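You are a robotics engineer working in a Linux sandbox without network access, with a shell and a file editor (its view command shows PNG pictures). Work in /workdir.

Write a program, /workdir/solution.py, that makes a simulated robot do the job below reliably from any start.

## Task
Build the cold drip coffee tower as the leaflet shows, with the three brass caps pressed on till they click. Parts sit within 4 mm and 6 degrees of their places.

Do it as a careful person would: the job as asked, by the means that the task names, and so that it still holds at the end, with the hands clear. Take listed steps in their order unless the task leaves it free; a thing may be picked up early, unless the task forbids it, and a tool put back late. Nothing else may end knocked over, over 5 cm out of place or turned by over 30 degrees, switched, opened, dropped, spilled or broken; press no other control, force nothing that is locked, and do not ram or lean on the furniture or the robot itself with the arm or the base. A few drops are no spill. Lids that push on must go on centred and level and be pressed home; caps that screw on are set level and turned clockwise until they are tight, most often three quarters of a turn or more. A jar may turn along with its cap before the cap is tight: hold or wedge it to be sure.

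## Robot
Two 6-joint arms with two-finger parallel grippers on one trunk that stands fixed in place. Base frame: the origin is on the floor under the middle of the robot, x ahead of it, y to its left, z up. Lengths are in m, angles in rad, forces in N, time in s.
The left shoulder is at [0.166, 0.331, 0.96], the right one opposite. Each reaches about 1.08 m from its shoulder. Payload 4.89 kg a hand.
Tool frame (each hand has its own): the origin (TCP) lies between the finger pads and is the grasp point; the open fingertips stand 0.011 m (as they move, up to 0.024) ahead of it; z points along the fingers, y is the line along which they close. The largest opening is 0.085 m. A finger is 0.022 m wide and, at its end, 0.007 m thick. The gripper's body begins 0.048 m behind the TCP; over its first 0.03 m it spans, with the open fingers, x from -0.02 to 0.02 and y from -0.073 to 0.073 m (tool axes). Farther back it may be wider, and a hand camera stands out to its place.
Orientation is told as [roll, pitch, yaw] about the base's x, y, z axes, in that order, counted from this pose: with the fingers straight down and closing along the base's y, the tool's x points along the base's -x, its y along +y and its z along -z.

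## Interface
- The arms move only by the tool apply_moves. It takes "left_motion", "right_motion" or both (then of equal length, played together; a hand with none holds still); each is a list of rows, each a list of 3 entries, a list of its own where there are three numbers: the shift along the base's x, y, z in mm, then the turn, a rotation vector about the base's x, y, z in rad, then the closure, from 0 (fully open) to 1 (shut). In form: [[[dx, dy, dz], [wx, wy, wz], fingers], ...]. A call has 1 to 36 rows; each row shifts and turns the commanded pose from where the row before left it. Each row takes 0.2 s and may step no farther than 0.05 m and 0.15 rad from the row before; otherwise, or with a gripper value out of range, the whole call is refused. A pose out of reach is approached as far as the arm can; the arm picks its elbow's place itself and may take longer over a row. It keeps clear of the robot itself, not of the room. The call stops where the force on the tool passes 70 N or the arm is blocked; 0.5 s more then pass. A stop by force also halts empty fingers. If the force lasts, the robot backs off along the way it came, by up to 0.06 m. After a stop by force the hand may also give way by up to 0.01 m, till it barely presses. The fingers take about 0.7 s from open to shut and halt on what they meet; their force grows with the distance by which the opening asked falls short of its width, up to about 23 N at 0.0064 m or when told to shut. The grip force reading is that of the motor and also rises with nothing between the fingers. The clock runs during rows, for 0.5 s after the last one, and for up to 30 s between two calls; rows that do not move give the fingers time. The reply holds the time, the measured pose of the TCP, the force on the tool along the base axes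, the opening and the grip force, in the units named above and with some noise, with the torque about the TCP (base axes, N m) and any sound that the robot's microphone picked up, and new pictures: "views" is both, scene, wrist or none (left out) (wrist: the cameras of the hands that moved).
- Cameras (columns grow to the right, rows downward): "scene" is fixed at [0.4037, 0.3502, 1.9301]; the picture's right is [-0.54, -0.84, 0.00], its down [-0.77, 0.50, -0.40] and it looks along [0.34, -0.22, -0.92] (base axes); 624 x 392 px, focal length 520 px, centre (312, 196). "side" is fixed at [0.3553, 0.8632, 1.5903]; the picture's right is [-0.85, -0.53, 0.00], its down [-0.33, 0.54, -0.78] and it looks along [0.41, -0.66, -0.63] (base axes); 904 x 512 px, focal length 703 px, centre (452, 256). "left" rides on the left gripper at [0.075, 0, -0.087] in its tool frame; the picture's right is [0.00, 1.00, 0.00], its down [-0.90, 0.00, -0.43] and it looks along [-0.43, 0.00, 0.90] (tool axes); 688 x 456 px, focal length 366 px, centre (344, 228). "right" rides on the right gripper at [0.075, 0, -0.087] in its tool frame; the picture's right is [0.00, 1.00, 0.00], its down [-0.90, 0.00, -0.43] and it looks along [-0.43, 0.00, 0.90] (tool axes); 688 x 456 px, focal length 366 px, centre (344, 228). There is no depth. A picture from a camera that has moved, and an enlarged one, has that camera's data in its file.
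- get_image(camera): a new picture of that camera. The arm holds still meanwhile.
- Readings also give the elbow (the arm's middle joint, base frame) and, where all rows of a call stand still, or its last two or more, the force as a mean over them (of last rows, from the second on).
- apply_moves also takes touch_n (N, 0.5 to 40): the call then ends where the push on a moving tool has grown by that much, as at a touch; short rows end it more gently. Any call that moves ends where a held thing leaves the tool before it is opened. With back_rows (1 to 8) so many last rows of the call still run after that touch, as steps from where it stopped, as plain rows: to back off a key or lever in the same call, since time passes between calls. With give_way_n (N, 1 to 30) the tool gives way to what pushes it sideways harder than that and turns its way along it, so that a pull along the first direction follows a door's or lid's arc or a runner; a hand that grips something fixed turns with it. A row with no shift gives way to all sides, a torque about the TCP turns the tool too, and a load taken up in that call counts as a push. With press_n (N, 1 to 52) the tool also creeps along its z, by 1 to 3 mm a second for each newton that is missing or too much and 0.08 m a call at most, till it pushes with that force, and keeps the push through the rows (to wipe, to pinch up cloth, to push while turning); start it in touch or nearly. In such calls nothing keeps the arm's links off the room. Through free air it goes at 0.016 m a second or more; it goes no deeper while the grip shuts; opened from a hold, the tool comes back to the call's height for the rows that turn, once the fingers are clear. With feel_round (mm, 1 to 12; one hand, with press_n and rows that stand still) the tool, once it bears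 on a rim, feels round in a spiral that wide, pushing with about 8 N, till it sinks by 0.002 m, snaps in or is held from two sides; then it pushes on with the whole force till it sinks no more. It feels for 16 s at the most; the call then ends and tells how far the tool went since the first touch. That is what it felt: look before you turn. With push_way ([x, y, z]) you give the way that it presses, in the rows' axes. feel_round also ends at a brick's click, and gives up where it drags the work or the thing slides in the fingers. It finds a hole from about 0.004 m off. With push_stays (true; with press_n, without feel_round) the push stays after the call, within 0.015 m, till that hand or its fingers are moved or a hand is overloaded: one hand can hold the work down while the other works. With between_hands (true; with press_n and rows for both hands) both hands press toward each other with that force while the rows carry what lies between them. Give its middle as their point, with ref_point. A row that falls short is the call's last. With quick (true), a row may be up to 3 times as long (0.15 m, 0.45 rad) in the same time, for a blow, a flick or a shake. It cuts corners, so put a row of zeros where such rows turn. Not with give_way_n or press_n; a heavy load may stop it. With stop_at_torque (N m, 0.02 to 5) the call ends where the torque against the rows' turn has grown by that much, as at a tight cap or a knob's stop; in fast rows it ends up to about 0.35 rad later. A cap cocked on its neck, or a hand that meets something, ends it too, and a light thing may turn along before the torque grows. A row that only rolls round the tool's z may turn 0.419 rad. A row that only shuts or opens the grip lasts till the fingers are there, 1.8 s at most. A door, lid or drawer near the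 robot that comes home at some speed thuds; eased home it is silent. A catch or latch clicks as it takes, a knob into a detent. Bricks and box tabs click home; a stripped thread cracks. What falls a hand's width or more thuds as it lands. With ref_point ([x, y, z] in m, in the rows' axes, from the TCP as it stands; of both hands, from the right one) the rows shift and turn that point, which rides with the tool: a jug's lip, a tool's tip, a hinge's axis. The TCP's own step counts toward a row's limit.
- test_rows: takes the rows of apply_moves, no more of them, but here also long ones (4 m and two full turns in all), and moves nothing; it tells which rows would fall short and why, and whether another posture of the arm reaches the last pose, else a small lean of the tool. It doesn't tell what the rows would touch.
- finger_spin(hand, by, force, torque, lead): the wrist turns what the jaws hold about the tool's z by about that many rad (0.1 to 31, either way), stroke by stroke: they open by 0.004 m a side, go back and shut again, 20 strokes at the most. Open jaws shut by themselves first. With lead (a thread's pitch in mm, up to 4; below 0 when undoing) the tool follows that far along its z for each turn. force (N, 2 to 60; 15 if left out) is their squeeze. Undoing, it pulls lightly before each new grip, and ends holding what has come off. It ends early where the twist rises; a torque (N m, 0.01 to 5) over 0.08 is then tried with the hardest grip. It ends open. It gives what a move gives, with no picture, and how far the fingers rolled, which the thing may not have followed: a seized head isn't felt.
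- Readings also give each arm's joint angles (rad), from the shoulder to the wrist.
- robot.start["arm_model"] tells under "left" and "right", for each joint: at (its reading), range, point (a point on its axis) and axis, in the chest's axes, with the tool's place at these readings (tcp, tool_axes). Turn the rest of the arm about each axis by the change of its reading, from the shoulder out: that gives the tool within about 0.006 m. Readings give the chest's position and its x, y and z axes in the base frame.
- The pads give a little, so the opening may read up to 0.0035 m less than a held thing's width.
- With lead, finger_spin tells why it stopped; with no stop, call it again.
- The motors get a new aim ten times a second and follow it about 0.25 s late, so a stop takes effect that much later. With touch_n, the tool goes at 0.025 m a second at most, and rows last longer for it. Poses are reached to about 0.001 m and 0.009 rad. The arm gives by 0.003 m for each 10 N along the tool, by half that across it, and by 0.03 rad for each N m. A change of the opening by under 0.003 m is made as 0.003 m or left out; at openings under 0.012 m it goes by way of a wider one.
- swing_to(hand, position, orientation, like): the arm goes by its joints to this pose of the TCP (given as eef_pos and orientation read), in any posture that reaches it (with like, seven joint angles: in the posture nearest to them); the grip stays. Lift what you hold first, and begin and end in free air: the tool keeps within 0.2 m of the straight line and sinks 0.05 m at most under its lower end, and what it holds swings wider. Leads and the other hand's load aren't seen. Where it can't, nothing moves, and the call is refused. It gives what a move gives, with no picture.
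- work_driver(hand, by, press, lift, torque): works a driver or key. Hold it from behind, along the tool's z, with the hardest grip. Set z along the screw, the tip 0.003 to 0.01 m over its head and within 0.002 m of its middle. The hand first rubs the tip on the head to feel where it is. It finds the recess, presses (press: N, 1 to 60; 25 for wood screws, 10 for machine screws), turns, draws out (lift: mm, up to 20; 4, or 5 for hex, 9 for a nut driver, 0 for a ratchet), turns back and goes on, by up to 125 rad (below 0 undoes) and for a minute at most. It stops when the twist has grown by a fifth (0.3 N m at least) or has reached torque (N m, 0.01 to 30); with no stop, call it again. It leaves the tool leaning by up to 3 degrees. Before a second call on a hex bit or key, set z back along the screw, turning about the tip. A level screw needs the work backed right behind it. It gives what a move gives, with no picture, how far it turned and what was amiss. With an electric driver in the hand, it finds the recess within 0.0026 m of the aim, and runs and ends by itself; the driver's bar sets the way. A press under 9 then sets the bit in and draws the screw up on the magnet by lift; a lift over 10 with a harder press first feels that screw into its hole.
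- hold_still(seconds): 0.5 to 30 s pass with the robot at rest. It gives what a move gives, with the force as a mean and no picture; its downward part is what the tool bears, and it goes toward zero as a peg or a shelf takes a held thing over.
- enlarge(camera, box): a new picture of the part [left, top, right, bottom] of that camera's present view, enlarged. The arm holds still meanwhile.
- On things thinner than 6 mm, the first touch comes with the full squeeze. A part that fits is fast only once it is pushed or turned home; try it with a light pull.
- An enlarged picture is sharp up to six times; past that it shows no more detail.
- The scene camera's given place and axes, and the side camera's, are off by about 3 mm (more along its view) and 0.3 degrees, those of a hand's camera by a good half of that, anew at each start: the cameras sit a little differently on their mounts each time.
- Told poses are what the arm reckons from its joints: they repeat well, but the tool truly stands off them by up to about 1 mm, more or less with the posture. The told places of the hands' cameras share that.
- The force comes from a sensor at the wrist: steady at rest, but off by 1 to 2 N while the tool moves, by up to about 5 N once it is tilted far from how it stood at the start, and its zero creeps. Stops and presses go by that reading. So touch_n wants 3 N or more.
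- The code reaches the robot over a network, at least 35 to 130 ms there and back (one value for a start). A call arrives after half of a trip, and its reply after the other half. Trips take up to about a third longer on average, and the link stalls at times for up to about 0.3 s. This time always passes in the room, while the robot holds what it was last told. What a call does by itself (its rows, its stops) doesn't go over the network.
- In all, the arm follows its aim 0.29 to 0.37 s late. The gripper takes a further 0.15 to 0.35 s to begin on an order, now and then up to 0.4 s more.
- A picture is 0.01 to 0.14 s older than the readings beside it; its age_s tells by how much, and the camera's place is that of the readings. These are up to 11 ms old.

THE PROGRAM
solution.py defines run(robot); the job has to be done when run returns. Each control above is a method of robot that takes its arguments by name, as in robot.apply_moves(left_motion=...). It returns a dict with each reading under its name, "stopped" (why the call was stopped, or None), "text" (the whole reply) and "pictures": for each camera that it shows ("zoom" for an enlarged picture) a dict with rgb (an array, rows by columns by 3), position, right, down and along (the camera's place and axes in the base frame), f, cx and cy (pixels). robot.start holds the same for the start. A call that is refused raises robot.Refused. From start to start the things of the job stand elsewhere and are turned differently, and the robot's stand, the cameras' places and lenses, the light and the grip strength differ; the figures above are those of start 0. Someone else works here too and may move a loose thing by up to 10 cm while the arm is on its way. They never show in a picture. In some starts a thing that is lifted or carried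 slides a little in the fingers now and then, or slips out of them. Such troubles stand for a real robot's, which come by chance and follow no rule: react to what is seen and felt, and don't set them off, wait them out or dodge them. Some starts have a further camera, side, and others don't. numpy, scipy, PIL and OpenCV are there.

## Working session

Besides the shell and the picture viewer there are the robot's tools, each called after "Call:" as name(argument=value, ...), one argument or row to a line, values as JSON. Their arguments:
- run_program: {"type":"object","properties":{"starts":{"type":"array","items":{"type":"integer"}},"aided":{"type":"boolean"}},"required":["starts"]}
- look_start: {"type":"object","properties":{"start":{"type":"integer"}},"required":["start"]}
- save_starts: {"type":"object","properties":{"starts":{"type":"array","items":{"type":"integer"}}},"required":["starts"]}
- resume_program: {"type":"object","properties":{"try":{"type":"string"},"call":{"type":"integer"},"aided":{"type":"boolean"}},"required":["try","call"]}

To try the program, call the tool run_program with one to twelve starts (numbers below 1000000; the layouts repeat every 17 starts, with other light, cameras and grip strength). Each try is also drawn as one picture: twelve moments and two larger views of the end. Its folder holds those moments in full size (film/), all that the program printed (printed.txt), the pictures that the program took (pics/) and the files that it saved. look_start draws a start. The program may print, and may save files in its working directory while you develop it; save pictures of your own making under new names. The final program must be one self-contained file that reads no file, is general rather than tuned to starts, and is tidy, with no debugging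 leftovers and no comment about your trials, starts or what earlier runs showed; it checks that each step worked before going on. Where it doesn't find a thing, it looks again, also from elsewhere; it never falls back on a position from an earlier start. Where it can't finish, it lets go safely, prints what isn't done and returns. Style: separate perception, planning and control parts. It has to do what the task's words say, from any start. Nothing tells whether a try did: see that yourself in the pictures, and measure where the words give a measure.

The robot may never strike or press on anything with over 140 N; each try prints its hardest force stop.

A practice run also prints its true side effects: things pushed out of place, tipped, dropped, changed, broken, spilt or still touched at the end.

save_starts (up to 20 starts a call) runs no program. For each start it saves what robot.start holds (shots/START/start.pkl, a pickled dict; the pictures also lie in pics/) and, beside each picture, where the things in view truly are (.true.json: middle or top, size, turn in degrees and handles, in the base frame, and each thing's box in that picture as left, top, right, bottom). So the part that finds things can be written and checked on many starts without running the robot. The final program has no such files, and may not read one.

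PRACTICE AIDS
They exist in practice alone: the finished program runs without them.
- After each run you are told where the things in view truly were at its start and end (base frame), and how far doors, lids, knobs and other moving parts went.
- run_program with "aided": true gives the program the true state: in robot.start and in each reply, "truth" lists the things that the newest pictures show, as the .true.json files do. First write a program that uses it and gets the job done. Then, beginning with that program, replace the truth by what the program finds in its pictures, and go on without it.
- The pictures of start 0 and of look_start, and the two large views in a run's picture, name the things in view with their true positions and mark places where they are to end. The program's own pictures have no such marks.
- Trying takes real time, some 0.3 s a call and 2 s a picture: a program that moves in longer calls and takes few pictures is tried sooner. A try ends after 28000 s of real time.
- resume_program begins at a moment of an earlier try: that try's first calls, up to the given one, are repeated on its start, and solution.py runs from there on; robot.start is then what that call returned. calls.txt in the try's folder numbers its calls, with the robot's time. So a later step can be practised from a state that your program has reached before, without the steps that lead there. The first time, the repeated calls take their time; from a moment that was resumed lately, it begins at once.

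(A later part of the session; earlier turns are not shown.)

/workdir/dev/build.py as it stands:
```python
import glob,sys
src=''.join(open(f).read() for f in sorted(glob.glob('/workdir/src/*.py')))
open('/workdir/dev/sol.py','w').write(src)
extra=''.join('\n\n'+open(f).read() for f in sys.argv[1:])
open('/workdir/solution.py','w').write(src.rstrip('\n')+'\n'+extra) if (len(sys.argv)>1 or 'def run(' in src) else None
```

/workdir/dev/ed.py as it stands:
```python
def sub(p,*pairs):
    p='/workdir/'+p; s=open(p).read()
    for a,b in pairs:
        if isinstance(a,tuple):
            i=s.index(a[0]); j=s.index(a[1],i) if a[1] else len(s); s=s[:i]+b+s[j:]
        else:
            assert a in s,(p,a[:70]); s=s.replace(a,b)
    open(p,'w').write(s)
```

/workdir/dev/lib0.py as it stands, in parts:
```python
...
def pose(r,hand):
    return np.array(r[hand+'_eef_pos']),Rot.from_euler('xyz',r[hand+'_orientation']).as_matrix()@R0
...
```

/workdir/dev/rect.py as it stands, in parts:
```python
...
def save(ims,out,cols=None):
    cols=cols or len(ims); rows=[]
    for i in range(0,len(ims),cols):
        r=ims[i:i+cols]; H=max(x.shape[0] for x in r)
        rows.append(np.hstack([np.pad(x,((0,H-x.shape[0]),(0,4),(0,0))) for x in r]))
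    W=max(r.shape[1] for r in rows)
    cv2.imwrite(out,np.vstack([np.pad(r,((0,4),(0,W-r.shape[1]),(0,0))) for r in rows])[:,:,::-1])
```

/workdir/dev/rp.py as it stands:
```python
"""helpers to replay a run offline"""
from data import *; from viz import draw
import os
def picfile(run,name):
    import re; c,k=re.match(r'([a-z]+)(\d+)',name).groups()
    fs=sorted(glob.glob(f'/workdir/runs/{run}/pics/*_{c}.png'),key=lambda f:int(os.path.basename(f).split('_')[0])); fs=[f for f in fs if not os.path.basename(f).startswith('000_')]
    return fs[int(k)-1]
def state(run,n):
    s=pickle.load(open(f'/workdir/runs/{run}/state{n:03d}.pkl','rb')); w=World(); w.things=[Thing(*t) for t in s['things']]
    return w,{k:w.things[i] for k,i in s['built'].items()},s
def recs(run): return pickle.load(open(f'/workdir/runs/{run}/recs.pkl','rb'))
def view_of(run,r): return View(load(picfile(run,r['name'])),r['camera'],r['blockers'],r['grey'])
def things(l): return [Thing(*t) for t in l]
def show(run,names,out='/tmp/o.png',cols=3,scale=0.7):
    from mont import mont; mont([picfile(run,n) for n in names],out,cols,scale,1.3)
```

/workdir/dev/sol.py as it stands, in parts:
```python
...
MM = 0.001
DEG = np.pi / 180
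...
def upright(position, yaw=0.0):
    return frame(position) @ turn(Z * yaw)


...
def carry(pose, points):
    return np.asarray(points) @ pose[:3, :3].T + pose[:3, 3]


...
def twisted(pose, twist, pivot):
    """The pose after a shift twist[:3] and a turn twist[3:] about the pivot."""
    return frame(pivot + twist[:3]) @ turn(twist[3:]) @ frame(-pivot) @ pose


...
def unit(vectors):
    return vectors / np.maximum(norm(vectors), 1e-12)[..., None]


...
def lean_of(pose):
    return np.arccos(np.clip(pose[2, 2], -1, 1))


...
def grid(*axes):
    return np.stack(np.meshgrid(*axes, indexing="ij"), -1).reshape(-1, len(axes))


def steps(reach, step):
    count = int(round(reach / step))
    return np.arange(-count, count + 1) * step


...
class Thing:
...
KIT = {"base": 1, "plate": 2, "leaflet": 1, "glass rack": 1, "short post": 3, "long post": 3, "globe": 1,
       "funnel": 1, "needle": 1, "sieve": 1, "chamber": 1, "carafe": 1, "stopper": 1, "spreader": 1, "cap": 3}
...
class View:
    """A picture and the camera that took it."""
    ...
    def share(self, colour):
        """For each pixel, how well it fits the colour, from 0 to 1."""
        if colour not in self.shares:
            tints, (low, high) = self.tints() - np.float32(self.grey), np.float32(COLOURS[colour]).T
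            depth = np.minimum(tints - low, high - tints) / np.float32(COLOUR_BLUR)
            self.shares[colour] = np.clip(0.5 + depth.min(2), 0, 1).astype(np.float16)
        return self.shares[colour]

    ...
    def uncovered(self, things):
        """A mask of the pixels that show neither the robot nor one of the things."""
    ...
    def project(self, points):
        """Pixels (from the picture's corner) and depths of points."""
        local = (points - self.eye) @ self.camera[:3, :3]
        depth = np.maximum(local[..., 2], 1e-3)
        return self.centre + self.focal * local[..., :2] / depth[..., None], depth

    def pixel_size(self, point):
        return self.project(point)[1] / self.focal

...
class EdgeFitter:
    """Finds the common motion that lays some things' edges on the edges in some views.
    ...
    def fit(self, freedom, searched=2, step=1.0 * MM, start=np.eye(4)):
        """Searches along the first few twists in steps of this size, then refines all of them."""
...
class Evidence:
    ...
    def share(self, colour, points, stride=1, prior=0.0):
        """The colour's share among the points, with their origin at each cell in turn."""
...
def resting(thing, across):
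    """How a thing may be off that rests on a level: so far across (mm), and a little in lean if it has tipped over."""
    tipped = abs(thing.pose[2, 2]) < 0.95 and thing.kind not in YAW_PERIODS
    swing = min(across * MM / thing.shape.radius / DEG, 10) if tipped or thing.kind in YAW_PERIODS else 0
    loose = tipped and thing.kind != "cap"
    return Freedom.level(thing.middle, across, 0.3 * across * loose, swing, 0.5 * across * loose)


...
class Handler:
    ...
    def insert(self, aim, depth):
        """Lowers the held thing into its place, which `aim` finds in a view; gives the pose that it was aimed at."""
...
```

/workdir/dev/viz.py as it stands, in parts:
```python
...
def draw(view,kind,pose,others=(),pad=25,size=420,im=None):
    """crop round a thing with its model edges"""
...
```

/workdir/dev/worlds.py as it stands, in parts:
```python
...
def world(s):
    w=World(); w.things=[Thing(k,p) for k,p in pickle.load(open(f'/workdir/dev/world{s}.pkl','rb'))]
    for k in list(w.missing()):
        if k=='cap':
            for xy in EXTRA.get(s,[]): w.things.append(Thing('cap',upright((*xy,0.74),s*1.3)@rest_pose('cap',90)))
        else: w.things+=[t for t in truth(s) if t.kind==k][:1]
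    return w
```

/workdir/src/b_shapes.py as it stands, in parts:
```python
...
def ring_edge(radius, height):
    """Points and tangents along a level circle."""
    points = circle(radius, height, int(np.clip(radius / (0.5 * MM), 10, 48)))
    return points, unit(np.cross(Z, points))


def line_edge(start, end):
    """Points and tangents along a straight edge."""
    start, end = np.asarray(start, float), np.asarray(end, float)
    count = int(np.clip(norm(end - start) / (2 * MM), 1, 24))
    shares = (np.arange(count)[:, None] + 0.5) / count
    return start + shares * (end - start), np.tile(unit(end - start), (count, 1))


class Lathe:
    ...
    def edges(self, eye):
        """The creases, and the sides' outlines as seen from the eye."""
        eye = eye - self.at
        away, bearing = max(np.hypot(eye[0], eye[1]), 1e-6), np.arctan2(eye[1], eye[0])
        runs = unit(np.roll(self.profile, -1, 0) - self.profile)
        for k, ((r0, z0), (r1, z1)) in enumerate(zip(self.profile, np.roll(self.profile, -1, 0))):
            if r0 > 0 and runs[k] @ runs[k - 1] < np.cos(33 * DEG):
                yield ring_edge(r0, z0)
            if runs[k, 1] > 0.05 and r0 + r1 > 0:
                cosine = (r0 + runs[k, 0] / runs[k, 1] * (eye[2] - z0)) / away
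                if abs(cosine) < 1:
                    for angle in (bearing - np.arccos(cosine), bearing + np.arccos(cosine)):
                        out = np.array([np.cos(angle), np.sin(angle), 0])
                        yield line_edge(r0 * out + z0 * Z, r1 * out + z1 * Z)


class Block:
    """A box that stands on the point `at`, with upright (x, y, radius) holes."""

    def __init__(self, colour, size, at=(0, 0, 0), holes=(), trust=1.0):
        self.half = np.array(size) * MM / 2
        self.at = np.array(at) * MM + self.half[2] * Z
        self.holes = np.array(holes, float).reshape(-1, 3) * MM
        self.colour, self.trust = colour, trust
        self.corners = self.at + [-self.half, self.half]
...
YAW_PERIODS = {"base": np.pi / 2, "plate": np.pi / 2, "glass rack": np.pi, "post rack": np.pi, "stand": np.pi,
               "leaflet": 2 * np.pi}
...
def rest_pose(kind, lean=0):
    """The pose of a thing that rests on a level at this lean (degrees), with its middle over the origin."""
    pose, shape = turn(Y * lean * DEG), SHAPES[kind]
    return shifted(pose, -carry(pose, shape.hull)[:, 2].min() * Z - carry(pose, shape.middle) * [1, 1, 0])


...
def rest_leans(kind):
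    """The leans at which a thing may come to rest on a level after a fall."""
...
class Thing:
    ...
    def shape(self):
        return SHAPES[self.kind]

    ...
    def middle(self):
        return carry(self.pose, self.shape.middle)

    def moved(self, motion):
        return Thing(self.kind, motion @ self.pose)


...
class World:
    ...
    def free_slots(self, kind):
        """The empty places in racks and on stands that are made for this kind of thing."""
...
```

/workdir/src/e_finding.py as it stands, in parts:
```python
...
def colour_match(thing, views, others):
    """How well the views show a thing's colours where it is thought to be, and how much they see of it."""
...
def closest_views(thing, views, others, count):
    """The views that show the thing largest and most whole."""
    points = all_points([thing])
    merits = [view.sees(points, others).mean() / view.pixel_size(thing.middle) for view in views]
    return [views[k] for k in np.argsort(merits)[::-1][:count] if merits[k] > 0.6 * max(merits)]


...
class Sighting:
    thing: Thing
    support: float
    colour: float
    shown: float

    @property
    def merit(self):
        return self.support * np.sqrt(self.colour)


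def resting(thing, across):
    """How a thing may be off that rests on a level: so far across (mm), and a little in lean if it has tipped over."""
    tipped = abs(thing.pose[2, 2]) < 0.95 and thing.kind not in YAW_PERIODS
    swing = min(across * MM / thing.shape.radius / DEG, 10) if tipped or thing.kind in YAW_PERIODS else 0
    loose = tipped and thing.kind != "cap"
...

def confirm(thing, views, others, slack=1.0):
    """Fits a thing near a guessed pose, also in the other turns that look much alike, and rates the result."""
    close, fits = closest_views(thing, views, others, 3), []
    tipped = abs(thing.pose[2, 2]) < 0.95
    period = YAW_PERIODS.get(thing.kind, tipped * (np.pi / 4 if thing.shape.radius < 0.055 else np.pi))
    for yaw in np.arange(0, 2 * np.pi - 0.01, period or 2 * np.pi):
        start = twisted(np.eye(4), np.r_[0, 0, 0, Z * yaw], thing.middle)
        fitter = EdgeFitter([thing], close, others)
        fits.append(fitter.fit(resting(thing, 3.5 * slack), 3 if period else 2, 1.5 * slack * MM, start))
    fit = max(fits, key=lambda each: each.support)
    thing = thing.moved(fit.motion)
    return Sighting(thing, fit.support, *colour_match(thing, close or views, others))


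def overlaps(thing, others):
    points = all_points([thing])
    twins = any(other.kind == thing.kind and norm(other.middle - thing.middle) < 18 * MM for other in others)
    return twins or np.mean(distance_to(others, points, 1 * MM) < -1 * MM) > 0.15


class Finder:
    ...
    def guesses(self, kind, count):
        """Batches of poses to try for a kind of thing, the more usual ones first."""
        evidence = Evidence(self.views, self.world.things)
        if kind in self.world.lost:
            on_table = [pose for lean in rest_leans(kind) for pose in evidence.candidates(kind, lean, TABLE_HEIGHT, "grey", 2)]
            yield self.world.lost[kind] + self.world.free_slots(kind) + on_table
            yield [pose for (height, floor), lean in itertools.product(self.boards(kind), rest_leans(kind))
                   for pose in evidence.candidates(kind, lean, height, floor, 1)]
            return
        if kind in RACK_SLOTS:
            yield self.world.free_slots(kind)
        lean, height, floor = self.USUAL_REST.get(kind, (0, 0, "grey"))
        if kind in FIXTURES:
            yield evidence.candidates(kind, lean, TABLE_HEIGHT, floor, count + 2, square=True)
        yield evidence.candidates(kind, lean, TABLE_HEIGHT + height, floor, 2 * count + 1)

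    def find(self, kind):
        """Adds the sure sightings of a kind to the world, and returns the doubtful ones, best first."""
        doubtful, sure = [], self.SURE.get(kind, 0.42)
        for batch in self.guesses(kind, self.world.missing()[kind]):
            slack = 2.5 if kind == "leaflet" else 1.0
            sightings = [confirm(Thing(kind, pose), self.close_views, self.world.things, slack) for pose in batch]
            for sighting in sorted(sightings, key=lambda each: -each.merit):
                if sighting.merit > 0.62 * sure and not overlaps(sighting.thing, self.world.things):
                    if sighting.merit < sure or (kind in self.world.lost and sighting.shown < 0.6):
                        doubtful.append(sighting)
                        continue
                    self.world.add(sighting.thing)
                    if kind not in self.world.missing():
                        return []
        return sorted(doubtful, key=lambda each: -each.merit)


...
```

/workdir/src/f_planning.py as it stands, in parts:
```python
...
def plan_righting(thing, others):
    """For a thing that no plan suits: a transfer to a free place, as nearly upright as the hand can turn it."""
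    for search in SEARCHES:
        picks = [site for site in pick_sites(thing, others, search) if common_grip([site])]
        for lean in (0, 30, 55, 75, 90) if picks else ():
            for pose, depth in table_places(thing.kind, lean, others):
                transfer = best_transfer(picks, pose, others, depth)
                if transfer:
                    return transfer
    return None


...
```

```bash
cd /workdir && cat > /tmp/t30.py <<'E'
import sys; sys.path.insert(0,'/workdir/dev')
from rp import *
run='016_start1'; R=[r for r in recs(run) if r['parts'][0][0]=='cap']
true=[r for r in R if r['name']=='right39'][0]; T=true['motion']@true['parts'][0][1]
ims=[];ims2=[];ims3=[]
for r in R[:6]:
    v=view_of(run,r); o=things(r['others'])
    f=EdgeFitter([Thing('cap',T)],[v],o).fit(resting(Thing('cap',T),1.0),3)
    print(r['name'],f.support,f.seen)
    ims.append(draw(v,'cap',f.motion@T,o,size=260)); ims2.append(draw(v,'cap',r['motion']@r['parts'][0][1],o,size=260))
    v2=View(dict(v.picture,rgb=(np.dstack([v.share('brass')]*3).astype(float)*255).astype(np.uint8)),v.camera,v.blockers,v.grey)
    ims3.append(draw(v2,'cap',f.motion@T,o,size=260))
from PIL import Image
Image.fromarray(np.vstack([np.hstack(ims),np.hstack(ims2),np.hstack(ims3)])).save('/tmp/o.png')
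E
python /tmp/t30.py
```

```text
right35 0.6310809900594527 68.0
right36 0.670400885474234 75.0
right37 0.6165777628959045 68.0
left48 0.6742366975418085 72.0
right38 0.624733225788678 68.0
right39 0.7529318888350767 84.0
```

View /tmp/o.png

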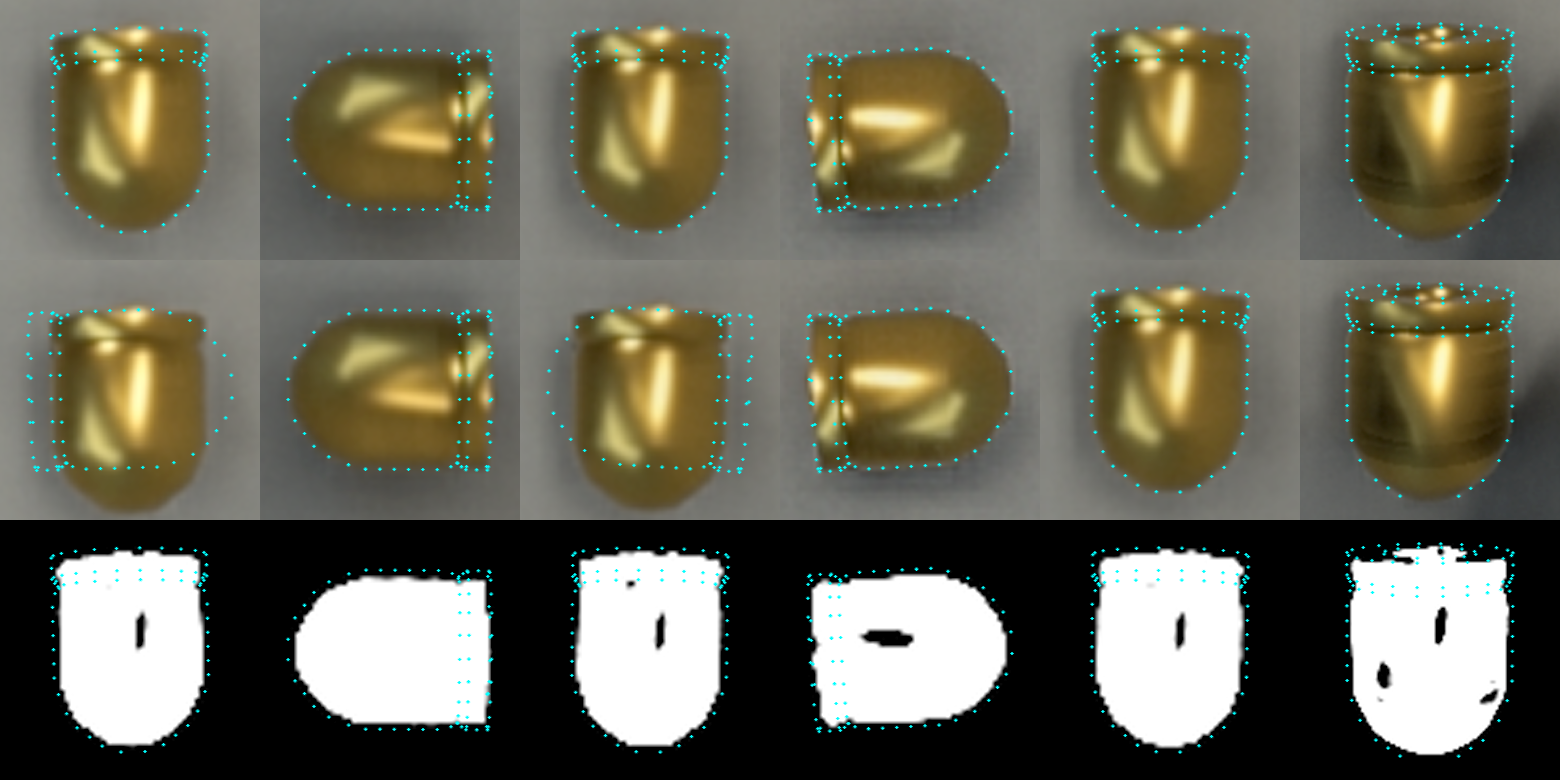

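```bash
cd /workdir && cat > /tmp/p2.py <<'E'
import sys; sys.path.insert(0,'/workdir/dev')
from ed import sub
sub('src/b_shapes.py',
(('''        """The creases, and the sides' outlines as seen from the eye."""''','''class Block:'''),'''        """The creases, and the outlines as seen from the eye."""
        eye = eye - self.at
        away, bearing = max(np.hypot(eye[0], eye[1]), 1e-6), np.arctan2(eye[1], eye[0])
        runs = unit(np.roll(self.profile, -1, 0) - self.profile)
        for k, ((r0, z0), (r1, z1)) in enumerate(zip(self.profile, np.roll(self.profile, -1, 0))):
            if r0 > 0 and runs[k] @ runs[k - 1] < np.cos(33 * DEG):
                yield ring_edge(r0, z0)
            elif r0 > 0 and runs[k - 1, 1] > 0.05:
                points, tangents = ring_edge(r0, z0)
                facing = np.c_[points[:, :2] @ eye[:2] / r0 - r0, z0 - eye[2] + 0 * points[:, 0]] @ runs[[k - 1, k], ::-1].T
                yield points[facing.prod(1) < 0], tangents[facing.prod(1) < 0]
            if runs[k, 1] > 0.05 and r0 + r1 > 0:
                cosine = (r0 + runs[k, 0] / runs[k, 1] * (eye[2] - z0)) / away
                if abs(cosine) < 1:
                    for angle in (bearing - np.arccos(cosine), bearing + np.arccos(cosine)):
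                        out = np.array([np.cos(angle), np.sin(angle), 0])
                        yield line_edge(r0 * out + z0 * Z, r1 * out + z1 * Z)


'''))
sub('src/e_finding.py',
(('''def confirm(thing, views''','''def overlaps('''),'''class Patch:
    """The part of a view about a round thing, with each pixel's share of the thing's colours."""

    SIZE = 96

    def __init__(self, view, thing, others, reach):
        self.view, self.scale = view, view.pixel_size(thing.middle) * self.SIZE / 2.3 / (thing.shape.radius + reach)
        self.corner = view.project(thing.middle)[0] - self.SIZE / 2 / self.scale
        share = np.max([view.share(solid.colour) for solid in thing.shape.solids], 0)
        warp = np.c_[np.eye(2) * self.scale, (0.5 - self.corner) * self.scale - 0.5]
        self.share, self.shown = (cv2.warpAffine(image.astype(np.float32), warp, (self.SIZE,) * 2)
                                  for image in (share, view.uncovered(others)))

    def pixels(self, points):
        return (self.view.project(points)[0] - self.corner) * self.scale

    def silhouette(self, thing):
        mask = np.zeros_like(self.share)
        for solid in thing.shape.solids:
            rings = np.round(8 * self.pixels(carry(thing.pose, solid.hull)) - 4).astype(np.int32).reshape(-1, 16, 2)
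            for pair in zip(rings, np.roll(rings, 1, 0)):
                cv2.fillConvexPoly(mask, cv2.convexHull(np.vstack(pair)), 1, shift=3)
        return mask

    def gains(self, thing, shifts):
        """For each shift, how much of its colours the thing's silhouette covers, less how much else."""
        gains = cv2.filter2D((self.share - 0.4) * self.shown, -1, self.silhouette(thing), borderType=cv2.BORDER_CONSTANT)
        return ndimage.map_coordinates(gains, self.pixels(thing.middle + shifts).T[::-1], order=1)

    def overlap(self, thing):
        """The area that the silhouette shares with the colours about it, and the area of both."""
        inside = self.silhouette(thing)
        near = cv2.dilate(inside, np.ones((13, 13)))
        return np.sum(inside * self.share * self.shown), np.sum(np.maximum(inside, near * self.share) * self.shown)


def spun(thing, yaw, shift=(0, 0, 0)):
    """The motion that turns a thing about the upright through its middle, and shifts it."""
    return twisted(np.eye(4), np.r_[shift, Z * yaw], thing.middle)


def likely_turns(thing, patches, reach):
    """The motions that best lay a tipped thing on its colours: the best of all, and the best one end for end."""
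    yaws, shifts = np.arange(0, 360, 6) * DEG, grid(*[steps(reach, 1 * MM)] * 2, [0])
    gains = np.array([sum(patch.gains(thing.moved(spun(thing, yaw)), shifts) for patch in patches) for yaw in yaws])
    best = gains.max(1)
    other = np.where(np.cos(yaws - yaws[best.argmax()]) < -0.7, best, -np.inf)
    return [spun(thing, yaws[k], shifts[gains[k].argmax()]) for k in (best.argmax(), other.argmax())]


def confirm(thing, views, others, slack=1.0):
    """Fits a thing near a guessed pose, also in the other turns that look much alike, and rates the result."""
    close, sightings = closest_views(thing, views, others, 3), []
    patches = [Patch(view, thing, others, 12 * MM) for view in close if thing.kind not in YAW_PERIODS]
    fitter = EdgeFitter([thing], close, others)
    if patches and abs(thing.pose[2, 2]) < 0.95:
        fits = [fitter.fit(resting(thing.moved(start), 0.7 if thing.kind == "cap" else 2), 3, 0.8 * MM, start)
                for start in likely_turns(thing, patches, 12 * MM)]
    else:
        period = YAW_PERIODS.get(thing.kind, 2 * np.pi)
        fits = [fitter.fit(resting(thing, 3.5 * slack), 3 if thing.kind in YAW_PERIODS else 2, 1.5 * slack * MM, spun(thing, yaw))
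                for yaw in np.arange(0, 2 * np.pi - 0.01, period)]
    for fit in fits:
        there = thing.moved(fit.motion)
        common, both = np.sum([patch.overlap(there) for patch in patches] + [(1, 1)], 0)
        sightings.append(Sighting(there, fit.support, *colour_match(there, close or views, others), common / both))
    return max(sightings, key=lambda each: each.rank)


'''),
('''    shown: float

''','''    shown: float
    overlap: float

'''),
('''        return self.support * np.sqrt(self.colour)
''','''        return self.support * np.sqrt(self.colour)

    @property
    def rank(self):
        """Tells the best of several sightings of one kind."""
        return self.merit * self.overlap ** 3
'''),
('''            for sighting in sorted(sightings, key=lambda each: -each.merit):''','''            for sighting in sorted(sightings, key=lambda each: -each.rank):'''),
('''            yield self.world.lost[kind] + self.world.free_slots(kind) + on_table''',
'''            stable = [pose for pose in self.world.lost[kind]
                      if np.abs(lean_of(pose) / DEG - np.r_[0, rest_leans(kind)]).min() < 8]
            yield stable + self.world.free_slots(kind) + on_table'''))
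sub('src/f_planning.py',
('''        for lean in (0, 30, 55, 75, 90) if picks else ():''','''        for lean in sorted((0, 30, 55, 75, 90), reverse=thing.kind == "cap") if picks else ():'''))
E
python /tmp/p2.py && python dev/build.py dev/dbg.py && cat > /tmp/t31.py <<'E'
import sys,time; sys.path.insert(0,'/workdir/dev')
from rp import *
np.set_printoptions(precision=1,suppress=True,linewidth=170)
def yaw(p): return np.arctan2(*p[1::-1,2])/DEG
for run in ['016_start1','016_start2','016_start0','015_start10','015_start9']:
  for r in recs(run):
    if r['parts'][0][0]=='cap' and r['tag'].startswith('pre'):
        v=view_of(run,r); o=things(r['others']); th=things(r['parts'])[0]; t0=time.time()
        out=[]
        for lean in (90,0,30,55,112,143):
            t=Thing('cap',upright(np.r_[th.middle[:2]+[0.003,-0.004],0.74],1.0)@rest_pose('cap',lean))
            s=confirm(t,[v],o); out.append('L%d y%.0f s%.2f o%.2f r%.2f'%(lean,yaw(s.thing.pose),s.support,s.overlap,s.rank))
        print(run,r['name'],'was %.0f'%yaw(r['motion']@th.pose),' | '.join(out),'%.1fs'%(time.time()-t0))
E
python /tmp/t31.py
```

```text
016_start1 right35 was 24 L90 y-67 s0.63 o0.80 r0.31 | L0 y0 s0.75 o0.66 r0.20 | L30 y-64 s0.64 o0.83 r0.36 | L55 y-68 s0.65 o0.75 r0.25 | L112 y-68 s0.48 o0.77 r0.22 | L143 y-74 s0.41 o0.78 r0.17 0.6s
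016_start1 right36 was -66 L90 y-68 s0.67 o0.81 r0.36 | L0 y0 s0.56 o0.70 r0.18 | L30 y106 s0.59 o0.82 r0.31 | L55 y-64 s0.70 o0.74 r0.27 | L112 y-74 s0.37 o0.76 r0.15 | L143 y-75 s0.39 o0.80 r0.18 0.6s
016_start1 right37 was -159 L90 y-68 s0.62 o0.81 r0.32 | L0 y0 s0.70 o0.66 r0.20 | L30 y-69 s0.60 o0.83 r0.33 | L55 y-68 s0.65 o0.75 r0.25 | L112 y-64 s0.43 o0.78 r0.20 | L143 y-75 s0.38 o0.78 r0.17 0.6s
016_start1 left48 was -66 L90 y-64 s0.65 o0.79 r0.32 | L0 y0 s0.58 o0.67 r0.18 | L30 y-74 s0.58 o0.80 r0.30 | L55 y-64 s0.58 o0.72 r0.20 | L112 y-58 s0.34 o0.76 r0.14 | L143 y-63 s0.38 o0.78 r0.17 0.6s
016_start1 right38 was -66 L90 y-68 s0.61 o0.80 r0.31 | L0 y0 s0.67 o0.68 r0.21 | L30 y111 s0.65 o0.81 r0.33 | L55 y-68 s0.63 o0.75 r0.26 | L112 y-68 s0.46 o0.77 r0.21 | L143 y-63 s0.37 o0.79 r0.17 0.6s
016_start1 right42 was 25 L90 y27 s0.61 o0.82 r0.33 | L0 y0 s0.38 o0.77 r0.17 | L30 y-153 s0.67 o0.83 r0.37 | L55 y27 s0.68 o0.72 r0.24 | L112 y27 s0.50 o0.76 r0.22 | L143 y27 s0.43 o0.81 r0.22 0.6s
016_start1 left49 was 40 L90 y-63 s0.31 o0.57 r0.05 | L0 y0 s0.83 o0.74 r0.31 | L30 y45 s0.71 o0.65 r0.18 | L55 y-99 s0.40 o0.50 r0.04 | L112 y-93 s0.25 o0.54 r0.03 | L143 y-129 s0.52 o0.61 r0.08 0.6s
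016_start1 right49 was 174 L90 y75 s0.32 o0.60 r0.05 | L0 y0 s0.78 o0.73 r0.27 | L30 y171 s0.81 o0.69 r0.25 | L55 y-177 s0.33 o0.57 r0.06 | L112 y-33 s0.30 o0.56 r0.04 | L143 y-15 s0.53 o0.64 r0.11 0.6s
016_start2 right31 was 90 L90 y89 s0.69 o0.81 r0.37 | L0 y0 s0.84 o0.69 r0.27 | L30 y-93 s0.48 o0.80 r0.24 | L55 y88 s0.58 o0.78 r0.26 | L112 y92 s0.48 o0.81 r0.25 | L143 y-81 s0.31 o0.83 r0.17 0.6s
016_start2 right35 was 32 L90 y33 s0.76 o0.75 r0.27 | L0 y0 s0.47 o0.71 r0.17 | L30 y33 s0.50 o0.69 r0.14 | L55 y-147 s0.44 o0.78 r0.20 | L112 y28 s0.41 o0.78 r0.17 | L143 y33 s0.31 o0.68 r0.09 0.7s
016_start2 right41 was 134 L90 y135 s0.66 o0.72 r0.24 | L0 y0 s0.61 o0.77 r0.28 | L30 y-45 s0.75 o0.81 r0.39 | L55 y-33 s0.42 o0.71 r0.13 | L112 y-39 s0.25 o0.73 r0.09 | L143 y130 s0.44 o0.80 r0.20 0.7s
016_start2 right42 was 134 L90 y135 s0.65 o0.79 r0.31 | L0 y0 s0.84 o0.72 r0.31 | L30 y135 s0.53 o0.81 r0.28 | L55 y135 s0.68 o0.78 r0.30 | L112 y135 s0.46 o0.79 r0.22 | L143 y129 s0.46 o0.77 r0.19 0.7s
016_start2 right56 was -175 L90 y-74 s0.30 o0.59 r0.04 | L0 y0 s0.69 o0.69 r0.21 | L30 y-171 s0.82 o0.73 r0.30 | L55 y-171 s0.45 o0.57 r0.08 | L112 y15 s0.31 o0.55 r0.04 | L143 y3 s0.43 o0.64 r0.10 0.7s
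016_start2 right61 was -145 L90 y-74 s0.33 o0.60 r0.05 | L0 y0 s0.71 o0.69 r0.21 | L30 y-177 s0.86 o0.73 r0.33 | L55 y-171 s0.42 o0.58 r0.08 | L112 y165 s0.21 o0.61 r0.04 | L143 y3 s0.47 o0.66 r0.12 0.7s
016_start2 right66 was -175 L90 y87 s0.29 o0.59 r0.05 | L0 y0 s0.69 o0.69 r0.20 | L30 y-177 s0.86 o0.74 r0.35 | L55 y-177 s0.47 o0.57 r0.08 | L112 y-14 s0.27 o0.57 r0.04 | L143 y-2 s0.41 o0.65 r0.10 0.7s
016_start2 right71 was 162 L90 y88 s0.28 o0.59 r0.04 | L0 y0 s0.64 o0.70 r0.20 | L30 y-177 s0.83 o0.74 r0.33 | L55 y-171 s0.45 o0.57 r0.08 | L112 y-147 s0.29 o0.59 r0.05 | L143 y3 s0.46 o0.66 r0.11 0.7s
016_start0 left11 was -154 L90 y-153 s0.69 o0.84 r0.40 | L0 y0 s0.63 o0.68 r0.20 | L30 y-158 s0.57 o0.83 r0.32 | L55 y-157 s0.64 o0.76 r0.27 | L112 y-153 s0.53 o0.79 r0.25 | L143 y27 s0.42 o0.80 r0.18 0.7s
016_start0 left68 was 180 L90 y178 s0.66 o0.78 r0.30 | L0 y0 s0.44 o0.59 r0.08 | L30 y-14 s0.62 o0.79 r0.28 | L55 y-177 s0.67 o0.69 r0.21 | L112 y177 s0.51 o0.73 r0.19 | L143 y172 s0.48 o0.77 r0.21 0.7s
016_start0 right21 was -50 L90 y-51 s0.85 o0.81 r0.45 | L0 y0 s0.66 o0.82 r0.35 | L30 y-57 s0.72 o0.79 r0.32 | L55 y-51 s0.72 o0.81 r0.37 | L112 y-51 s0.69 o0.77 r0.30 | L143 y-39 s0.45 o0.80 r0.22 0.7s
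016_start0 right26 was -180 L90 y179 s0.81 o0.83 r0.45 | L0 y0 s0.64 o0.85 r0.38 | L30 y-176 s0.69 o0.81 r0.36 | L55 y-178 s0.69 o0.81 r0.36 | L112 y-178 s0.68 o0.80 r0.34 | L143 y-177 s0.42 o0.82 r0.23 0.7s
016_start0 left74 was -177 L90 y-116 s0.31 o0.60 r0.06 | L0 y0 s0.86 o0.72 r0.28 | L30 y147 s0.91 o0.75 r0.36 | L55 y142 s0.64 o0.61 r0.13 | L112 y171 s0.32 o0.62 r0.06 | L143 y-33 s0.50 o0.69 r0.15 0.8s
016_start0 left79 was -34 L90 y-111 s0.35 o0.61 r0.06 | L0 y0 s0.87 o0.73 r0.30 | L30 y153 s0.94 o0.75 r0.39 | L55 y148 s0.62 o0.61 r0.13 | L112 y123 s0.30 o0.62 r0.05 | L143 y-27 s0.47 o0.69 r0.14 0.8s
016_start0 left84 was -5 L90 y-111 s0.32 o0.61 r0.05 | L0 y0 s0.82 o0.73 r0.29 | L30 y153 s0.86 o0.76 r0.36 | L55 y147 s0.57 o0.61 r0.12 | L112 y-33 s0.36 o0.58 r0.06 | L143 y-33 s0.50 o0.70 r0.15 0.8s
016_start0 left89 was -13 L90 y52 s0.33 o0.61 r0.05 | L0 y0 s0.85 o0.73 r0.31 | L30 y153 s0.86 o0.75 r0.35 | L55 y147 s0.52 o0.61 r0.11 | L112 y-33 s0.33 o0.59 r0.06 | L143 y-27 s0.47 o0.70 r0.15 0.7s
015_start10 right26 was 50 L90 y50 s0.64 o0.82 r0.35 | L0 y0 s0.75 o0.68 r0.23 | L30 y56 s0.46 o0.86 r0.28 | L55 y50 s0.70 o0.77 r0.31 | L112 y46 s0.46 o0.80 r0.23 | L143 y51 s0.40 o0.80 r0.20 0.7s
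015_start10 left58 was -177 L90 y-177 s0.74 o0.78 r0.33 | L0 y0 s0.69 o0.69 r0.22 | L30 y-177 s0.67 o0.78 r0.31 | L55 y-177 s0.74 o0.73 r0.27 | L112 y-172 s0.52 o0.77 r0.20 | L143 y-171 s0.41 o0.77 r0.17 0.8s
015_start9 left65 was -6 L90 y-4 s0.58 o0.81 r0.30 | L0 y0 s0.60 o0.80 r0.30 | L30 y171 s0.60 o0.83 r0.34 | L55 y-4 s0.61 o0.72 r0.22 | L112 y-4 s0.46 o0.75 r0.19 | L143 y-3 s0.51 o0.81 r0.25 0.8s
015_start9 left71 was -180 L90 y178 s0.57 o0.75 r0.23 | L0 y0 s0.51 o0.76 r0.22 | L30 y9 s0.60 o0.79 r0.27 | L55 y178 s0.60 o0.66 r0.16 | L112 y-177 s0.49 o0.70 r0.16 | L143 y177 s0.38 o0.75 r0.14 0.8s
015_start9 left77 was -179 L90 y-178 s0.68 o0.75 r0.28 | L0 y0 s0.22 o0.60 r0.04 | L30 y3 s0.62 o0.77 r0.26 | L55 y178 s0.63 o0.67 r0.18 | L112 y-177 s0.46 o0.70 r0.15 | L143 y177 s0.36 o0.76 r0.14 0.8s
015_start9 left83 was -179 L90 y179 s0.58 o0.75 r0.23 | L0 y0 s0.34 o0.55 r0.05 | L30 y-2 s0.69 o0.78 r0.30 | L55 y178 s0.63 o0.67 r0.18 | L112 y-178 s0.49 o0.71 r0.17 | L143 y-171 s0.35 o0.75 r0.14 0.7s
015_start9 left89 was -179 L90 y179 s0.58 o0.75 r0.24 | L0 y0 s0.27 o0.60 r0.05 | L30 y3 s0.66 o0.78 r0.29 | L55 y178 s0.65 o0.67 r0.18 | L112 y-177 s0.45 o0.70 r0.15 | L143 y-171 s0.33 o0.75 r0.13 0.7s
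015_start9 left95 was 180 L90 y-178 s0.62 o0.75 r0.24 | L0 y0 s0.47 o0.76 r0.20 | L30 y3 s0.67 o0.78 r0.30 | L55 y178 s0.71 o0.68 r0.21 | L112 y-178 s0.43 o0.70 r0.14 | L143 y-171 s0.32 o0.75 r0.13 0.7s
015_start9 left101 was 180 L90 y178 s0.58 o0.75 r0.24 | L0 y0 s0.25 o0.60 r0.05 | L30 y3 s0.63 o0.77 r0.28 | L55 y3 s0.51 o0.68 r0.15 | L112 y-178 s0.48 o0.70 r0.16 | L143 y-171 s0.34 o0.74 r0.13 0.8s
```

```bash
cd /workdir && cat > /tmp/p3.py <<'E'
import sys; sys.path.insert(0,'/workdir/dev')
from ed import sub
sub('src/e_finding.py',
(('''    def overlap(self, thing):''','''def spun('''),'''    def overlap(self, thing):
        """The area that the silhouette shares with the colours about it, and the area of both, its rim left out."""
        inside = self.silhouette(thing)
        depth = ndimage.distance_transform_edt(inside) - ndimage.distance_transform_edt(1 - inside)
        core, around = self.shown * (depth > 1.2 + 0.8 * self.scale), self.shown * (depth < 0) * (depth > -7)
        return np.sum(core * self.share), np.sum(core + around * self.share)


'''),('SIZE = 96','SIZE = 128'))
E
python /tmp/p3.py && python dev/build.py dev/dbg.py && sed -i 's/for lean in (90,0,30,55,112,143)/for lean in (90,0,112,143,180)/' /tmp/t31.py && python /tmp/t31.py | cut -c1-170; cd dev; python -c "
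from sol import *
for k in KIT: print(k,rest_leans(k))"
```

```text
016_start1 right35 was 24 L90 y-64 s0.58 o0.96 r0.51 | L0 y0 s0.75 o0.75 r0.30 | L112 y-68 s0.48 o0.93 r0.38 | L143 y-74 s0.41 o0.92 r0.28 | L180 y57 s0.48 o0.75 r0.20 0.
016_start1 right36 was -66 L90 y-68 s0.67 o0.97 r0.60 | L0 y0 s0.56 o0.77 r0.25 | L112 y-63 s0.42 o0.92 r0.32 | L143 y-75 s0.39 o0.93 r0.28 | L180 y57 s0.40 o0.76 r0.17 0
016_start1 right37 was -159 L90 y-64 s0.58 o0.96 r0.51 | L0 y0 s0.70 o0.76 r0.31 | L112 y-68 s0.47 o0.93 r0.36 | L143 y-63 s0.37 o0.93 r0.28 | L180 y57 s0.46 o0.75 r0.19 
016_start1 left48 was -66 L90 y-65 s0.63 o0.95 r0.53 | L0 y0 s0.58 o0.74 r0.23 | L112 y-68 s0.45 o0.85 r0.27 | L143 y-57 s0.35 o0.87 r0.22 | L180 y57 s0.41 o0.74 r0.16 0.
016_start1 right38 was -66 L90 y-68 s0.62 o0.96 r0.54 | L0 y0 s0.67 o0.76 r0.29 | L112 y-63 s0.42 o0.93 r0.33 | L143 y-63 s0.37 o0.92 r0.27 | L180 y57 s0.41 o0.75 r0.17 0
016_start1 right42 was 25 L90 y27 s0.61 o0.97 r0.54 | L0 y0 s0.38 o0.80 r0.20 | L112 y-159 s0.28 o0.89 r0.19 | L143 y22 s0.36 o0.94 r0.28 | L180 y57 s0.38 o0.81 r0.20 0.6
016_start1 left49 was 40 L90 y-63 s0.30 o0.69 r0.09 | L0 y0 s0.83 o0.88 r0.53 | L112 y63 s0.18 o0.67 r0.04 | L143 y-129 s0.52 o0.71 r0.13 | L180 y57 s0.79 o0.81 r0.39 0.6
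016_start1 right49 was 174 L90 y69 s0.23 o0.70 r0.07 | L0 y0 s0.78 o0.86 r0.46 | L112 y-177 s0.26 o0.70 r0.08 | L143 y-15 s0.44 o0.77 r0.17 | L180 y57 s0.75 o0.81 r0.33 0
016_start2 right31 was 90 L90 y91 s0.68 o0.91 r0.50 | L0 y0 s0.84 o0.77 r0.37 | L112 y88 s0.51 o0.90 r0.37 | L143 y88 s0.38 o0.88 r0.25 | L180 y57 s0.41 o0.78 r0.19 0.6s
016_start2 right35 was 32 L90 y33 s0.76 o0.85 r0.39 | L0 y0 s0.47 o0.76 r0.20 | L112 y33 s0.37 o0.85 r0.20 | L143 y33 s0.31 o0.77 r0.13 | L180 y57 s0.38 o0.79 r0.17 0.6s
016_start2 right41 was 134 L90 y135 s0.66 o0.87 r0.43 | L0 y0 s0.61 o0.82 r0.33 | L112 y140 s0.32 o0.84 r0.18 | L143 y135 s0.55 o0.94 r0.41 | L180 y57 s0.53 o0.85 r0.32 0
016_start2 right42 was 134 L90 y135 s0.65 o0.93 r0.52 | L0 y0 s0.84 o0.79 r0.41 | L112 y135 s0.46 o0.94 r0.38 | L143 y-44 s0.35 o0.90 r0.25 | L180 y57 s0.44 o0.84 r0.23 0
016_start2 right56 was -175 L90 y-75 s0.26 o0.70 r0.08 | L0 y0 s0.69 o0.79 r0.31 | L112 y-14 s0.26 o0.67 r0.06 | L143 y3 s0.43 o0.74 r0.15 | L180 y57 s0.59 o0.71 r0.18 0.
016_start2 right61 was -145 L90 y-74 s0.30 o0.71 r0.08 | L0 y0 s0.71 o0.79 r0.32 | L112 y159 s0.29 o0.71 r0.07 | L143 y3 s0.47 o0.75 r0.17 | L180 y57 s0.65 o0.72 r0.21 0.
016_start2 right66 was -175 L90 y-74 s0.30 o0.69 r0.08 | L0 y0 s0.69 o0.79 r0.31 | L112 y21 s0.30 o0.67 r0.08 | L143 y-2 s0.39 o0.74 r0.14 | L180 y57 s0.60 o0.72 r0.19 0.
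016_start2 right71 was 162 L90 y88 s0.28 o0.70 r0.07 | L0 y0 s0.64 o0.79 r0.29 | L112 y21 s0.38 o0.67 r0.09 | L143 y9 s0.44 o0.76 r0.17 | L180 y57 s0.63 o0.73 r0.20 0.6s
016_start0 left11 was -154 L90 y-153 s0.70 o0.98 r0.65 | L0 y0 s0.63 o0.79 r0.30 | L112 y-158 s0.48 o0.93 r0.39 | L143 y-153 s0.36 o0.94 r0.28 | L180 y57 s0.39 o0.79 r0.1
016_start0 left68 was 180 L90 y178 s0.66 o0.88 r0.44 | L0 y0 s0.44 o0.65 r0.11 | L112 y-178 s0.40 o0.82 r0.22 | L143 y177 s0.43 o0.85 r0.25 | L180 y57 s0.40 o0.72 r0.14 0
016_start0 right21 was -50 L90 y-51 s0.85 o0.92 r0.64 | L0 y0 s0.66 o0.91 r0.47 | L112 y-62 s0.53 o0.87 r0.33 | L143 y-51 s0.49 o0.87 r0.30 | L180 y57 s0.53 o0.87 r0.33 0
016_start0 right26 was -180 L90 y179 s0.81 o0.97 r0.73 | L0 y0 s0.64 o0.96 r0.55 | L112 y178 s0.65 o0.93 r0.51 | L143 y-171 s0.42 o0.93 r0.33 | L180 y57 s0.46 o0.93 r0.34
016_start0 left74 was -177 L90 y-117 s0.30 o0.71 r0.08 | L0 y0 s0.86 o0.85 r0.47 | L112 y-21 s0.41 o0.69 r0.11 | L143 y-33 s0.50 o0.82 r0.25 | L180 y57 s0.65 o0.79 r0.27 
016_start0 left79 was -34 L90 y-111 s0.30 o0.71 r0.08 | L0 y0 s0.87 o0.87 r0.50 | L112 y123 s0.30 o0.74 r0.09 | L143 y-33 s0.51 o0.83 r0.26 | L180 y57 s0.69 o0.80 r0.31 0
016_start0 left84 was -5 L90 y-111 s0.32 o0.71 r0.09 | L0 y0 s0.82 o0.87 r0.48 | L112 y-21 s0.45 o0.69 r0.12 | L143 y-33 s0.50 o0.82 r0.24 | L180 y57 s0.69 o0.80 r0.30 0.
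016_start0 left89 was -13 L90 y-111 s0.31 o0.71 r0.10 | L0 y0 s0.85 o0.87 r0.52 | L112 y-21 s0.44 o0.70 r0.13 | L143 y-33 s0.50 o0.83 r0.26 | L180 y57 s0.69 o0.81 r0.30 0
015_start10 right26 was 50 L90 y50 s0.64 o0.99 r0.60 | L0 y0 s0.75 o0.78 r0.35 | L112 y51 s0.46 o0.97 r0.41 | L143 y45 s0.42 o0.91 r0.29 | L180 y57 s0.49 o0.78 r0.23 0.6s
015_start10 left58 was -177 L90 y-177 s0.74 o0.85 r0.42 | L0 y0 s0.69 o0.80 r0.34 | L112 y-176 s0.64 o0.85 r0.34 | L143 y-177 s0.43 o0.84 r0.22 | L180 y57 s0.50 o0.74 r0.
015_start9 left65 was -6 L90 y-8 s0.65 o0.91 r0.48 | L0 y0 s0.60 o0.81 r0.32 | L112 y2 s0.29 o0.85 r0.17 | L143 y-3 s0.51 o0.91 r0.36 | L180 y57 s0.30 o0.84 r0.17 0.5s
015_start9 left71 was -180 L90 y-178 s0.58 o0.90 r0.38 | L0 y0 s0.51 o0.77 r0.23 | L112 y-177 s0.49 o0.84 r0.28 | L143 y-177 s0.38 o0.83 r0.21 | L180 y57 s0.24 o0.60 r0.0
015_start9 left77 was -179 L90 y-178 s0.68 o0.91 r0.48 | L0 y0 s0.22 o0.60 r0.05 | L112 y178 s0.42 o0.84 r0.23 | L143 y-177 s0.37 o0.88 r0.24 | L180 y57 s0.24 o0.77 r0.11
015_start9 left83 was -179 L90 y178 s0.55 o0.92 r0.40 | L0 y0 s0.34 o0.58 r0.06 | L112 y-178 s0.49 o0.85 r0.29 | L143 y-177 s0.39 o0.89 r0.26 | L180 y57 s0.32 o0.62 r0.07
015_start9 left89 was -179 L90 y-178 s0.65 o0.89 r0.44 | L0 y0 s0.27 o0.61 r0.06 | L112 y178 s0.42 o0.84 r0.23 | L143 y-177 s0.40 o0.88 r0.26 | L180 y57 s0.28 o0.75 r0.11
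015_start9 left95 was 180 L90 y-178 s0.54 o0.91 r0.39 | L0 y0 s0.47 o0.77 r0.21 | L112 y178 s0.47 o0.84 r0.26 | L143 y-177 s0.39 o0.89 r0.25 | L180 y57 s0.25 o0.64 r0.06 
015_start9 left101 was 180 L90 y178 s0.56 o0.91 r0.40 | L0 y0 s0.25 o0.61 r0.05 | L112 y172 s0.29 o0.83 r0.15 | L143 y-177 s0.37 o0.84 r0.21 | L180 y57 s0.30 o0.60 r0.06 
base [0]
plate [0]
leaflet [0]
glass rack [0]
short post [90, 0, 180]
long post [90, 0, 180]
globe [79, 70, 106, 62, 116, 44, 0, 180]
funnel [90, 48, 0, 180]
needle [86, 0, 180]
sieve [84, 0, 180]
chamber [90, 75, 102, 43, 0, 180]
carafe [90, 102, 0, 180]
stopper [90, 0, 180]
spreader [145, 0, 180]
cap [90, 112, 143, 0, 172]
```

```bash
cd /workdir && cat > /tmp/t32.py <<'E'
import sys; sys.path.insert(0,'/workdir/dev')
from rp import *
ims=[];ims3=[]
for run,n in [('016_start2','right56'),('016_start2','right57'),('016_start0','left74'),('016_start0','left75'),('016_start2','right35'),('015_start10','left58')]:
    r=[r for r in recs(run) if r['name']==n][0]
    v=view_of(run,r); o=things(r['others']); th=things(r['parts'])[0]
    s=confirm(th.moved(r['motion']),[v],o); T=s.thing.pose; print(s.support,s.overlap)
    ims.append(draw(v,'cap',T,o,size=260))
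    v2=View(dict(v.picture,rgb=(np.dstack([v.share('brass')]*3).astype(float)*255).astype(np.uint8)),v.camera,v.blockers,v.grey)
    ims3.append(draw(v2,'cap',T,o,size=260))
from PIL import Image
Image.fromarray(np.vstack([np.hstack(ims),np.hstack(ims3)])).save('/tmp/o.png')
E
python /tmp/t32.py
```

```text
0.6617647058823529 0.7897359212239583
0.6407473292435231 0.8506887335526315
0.8405797101449275 0.8522182487481256
0.7448309183303844 0.8712561670402602
0.776338015109542 0.8444753344078134
0.7370101548995395 0.8516035238602776
```

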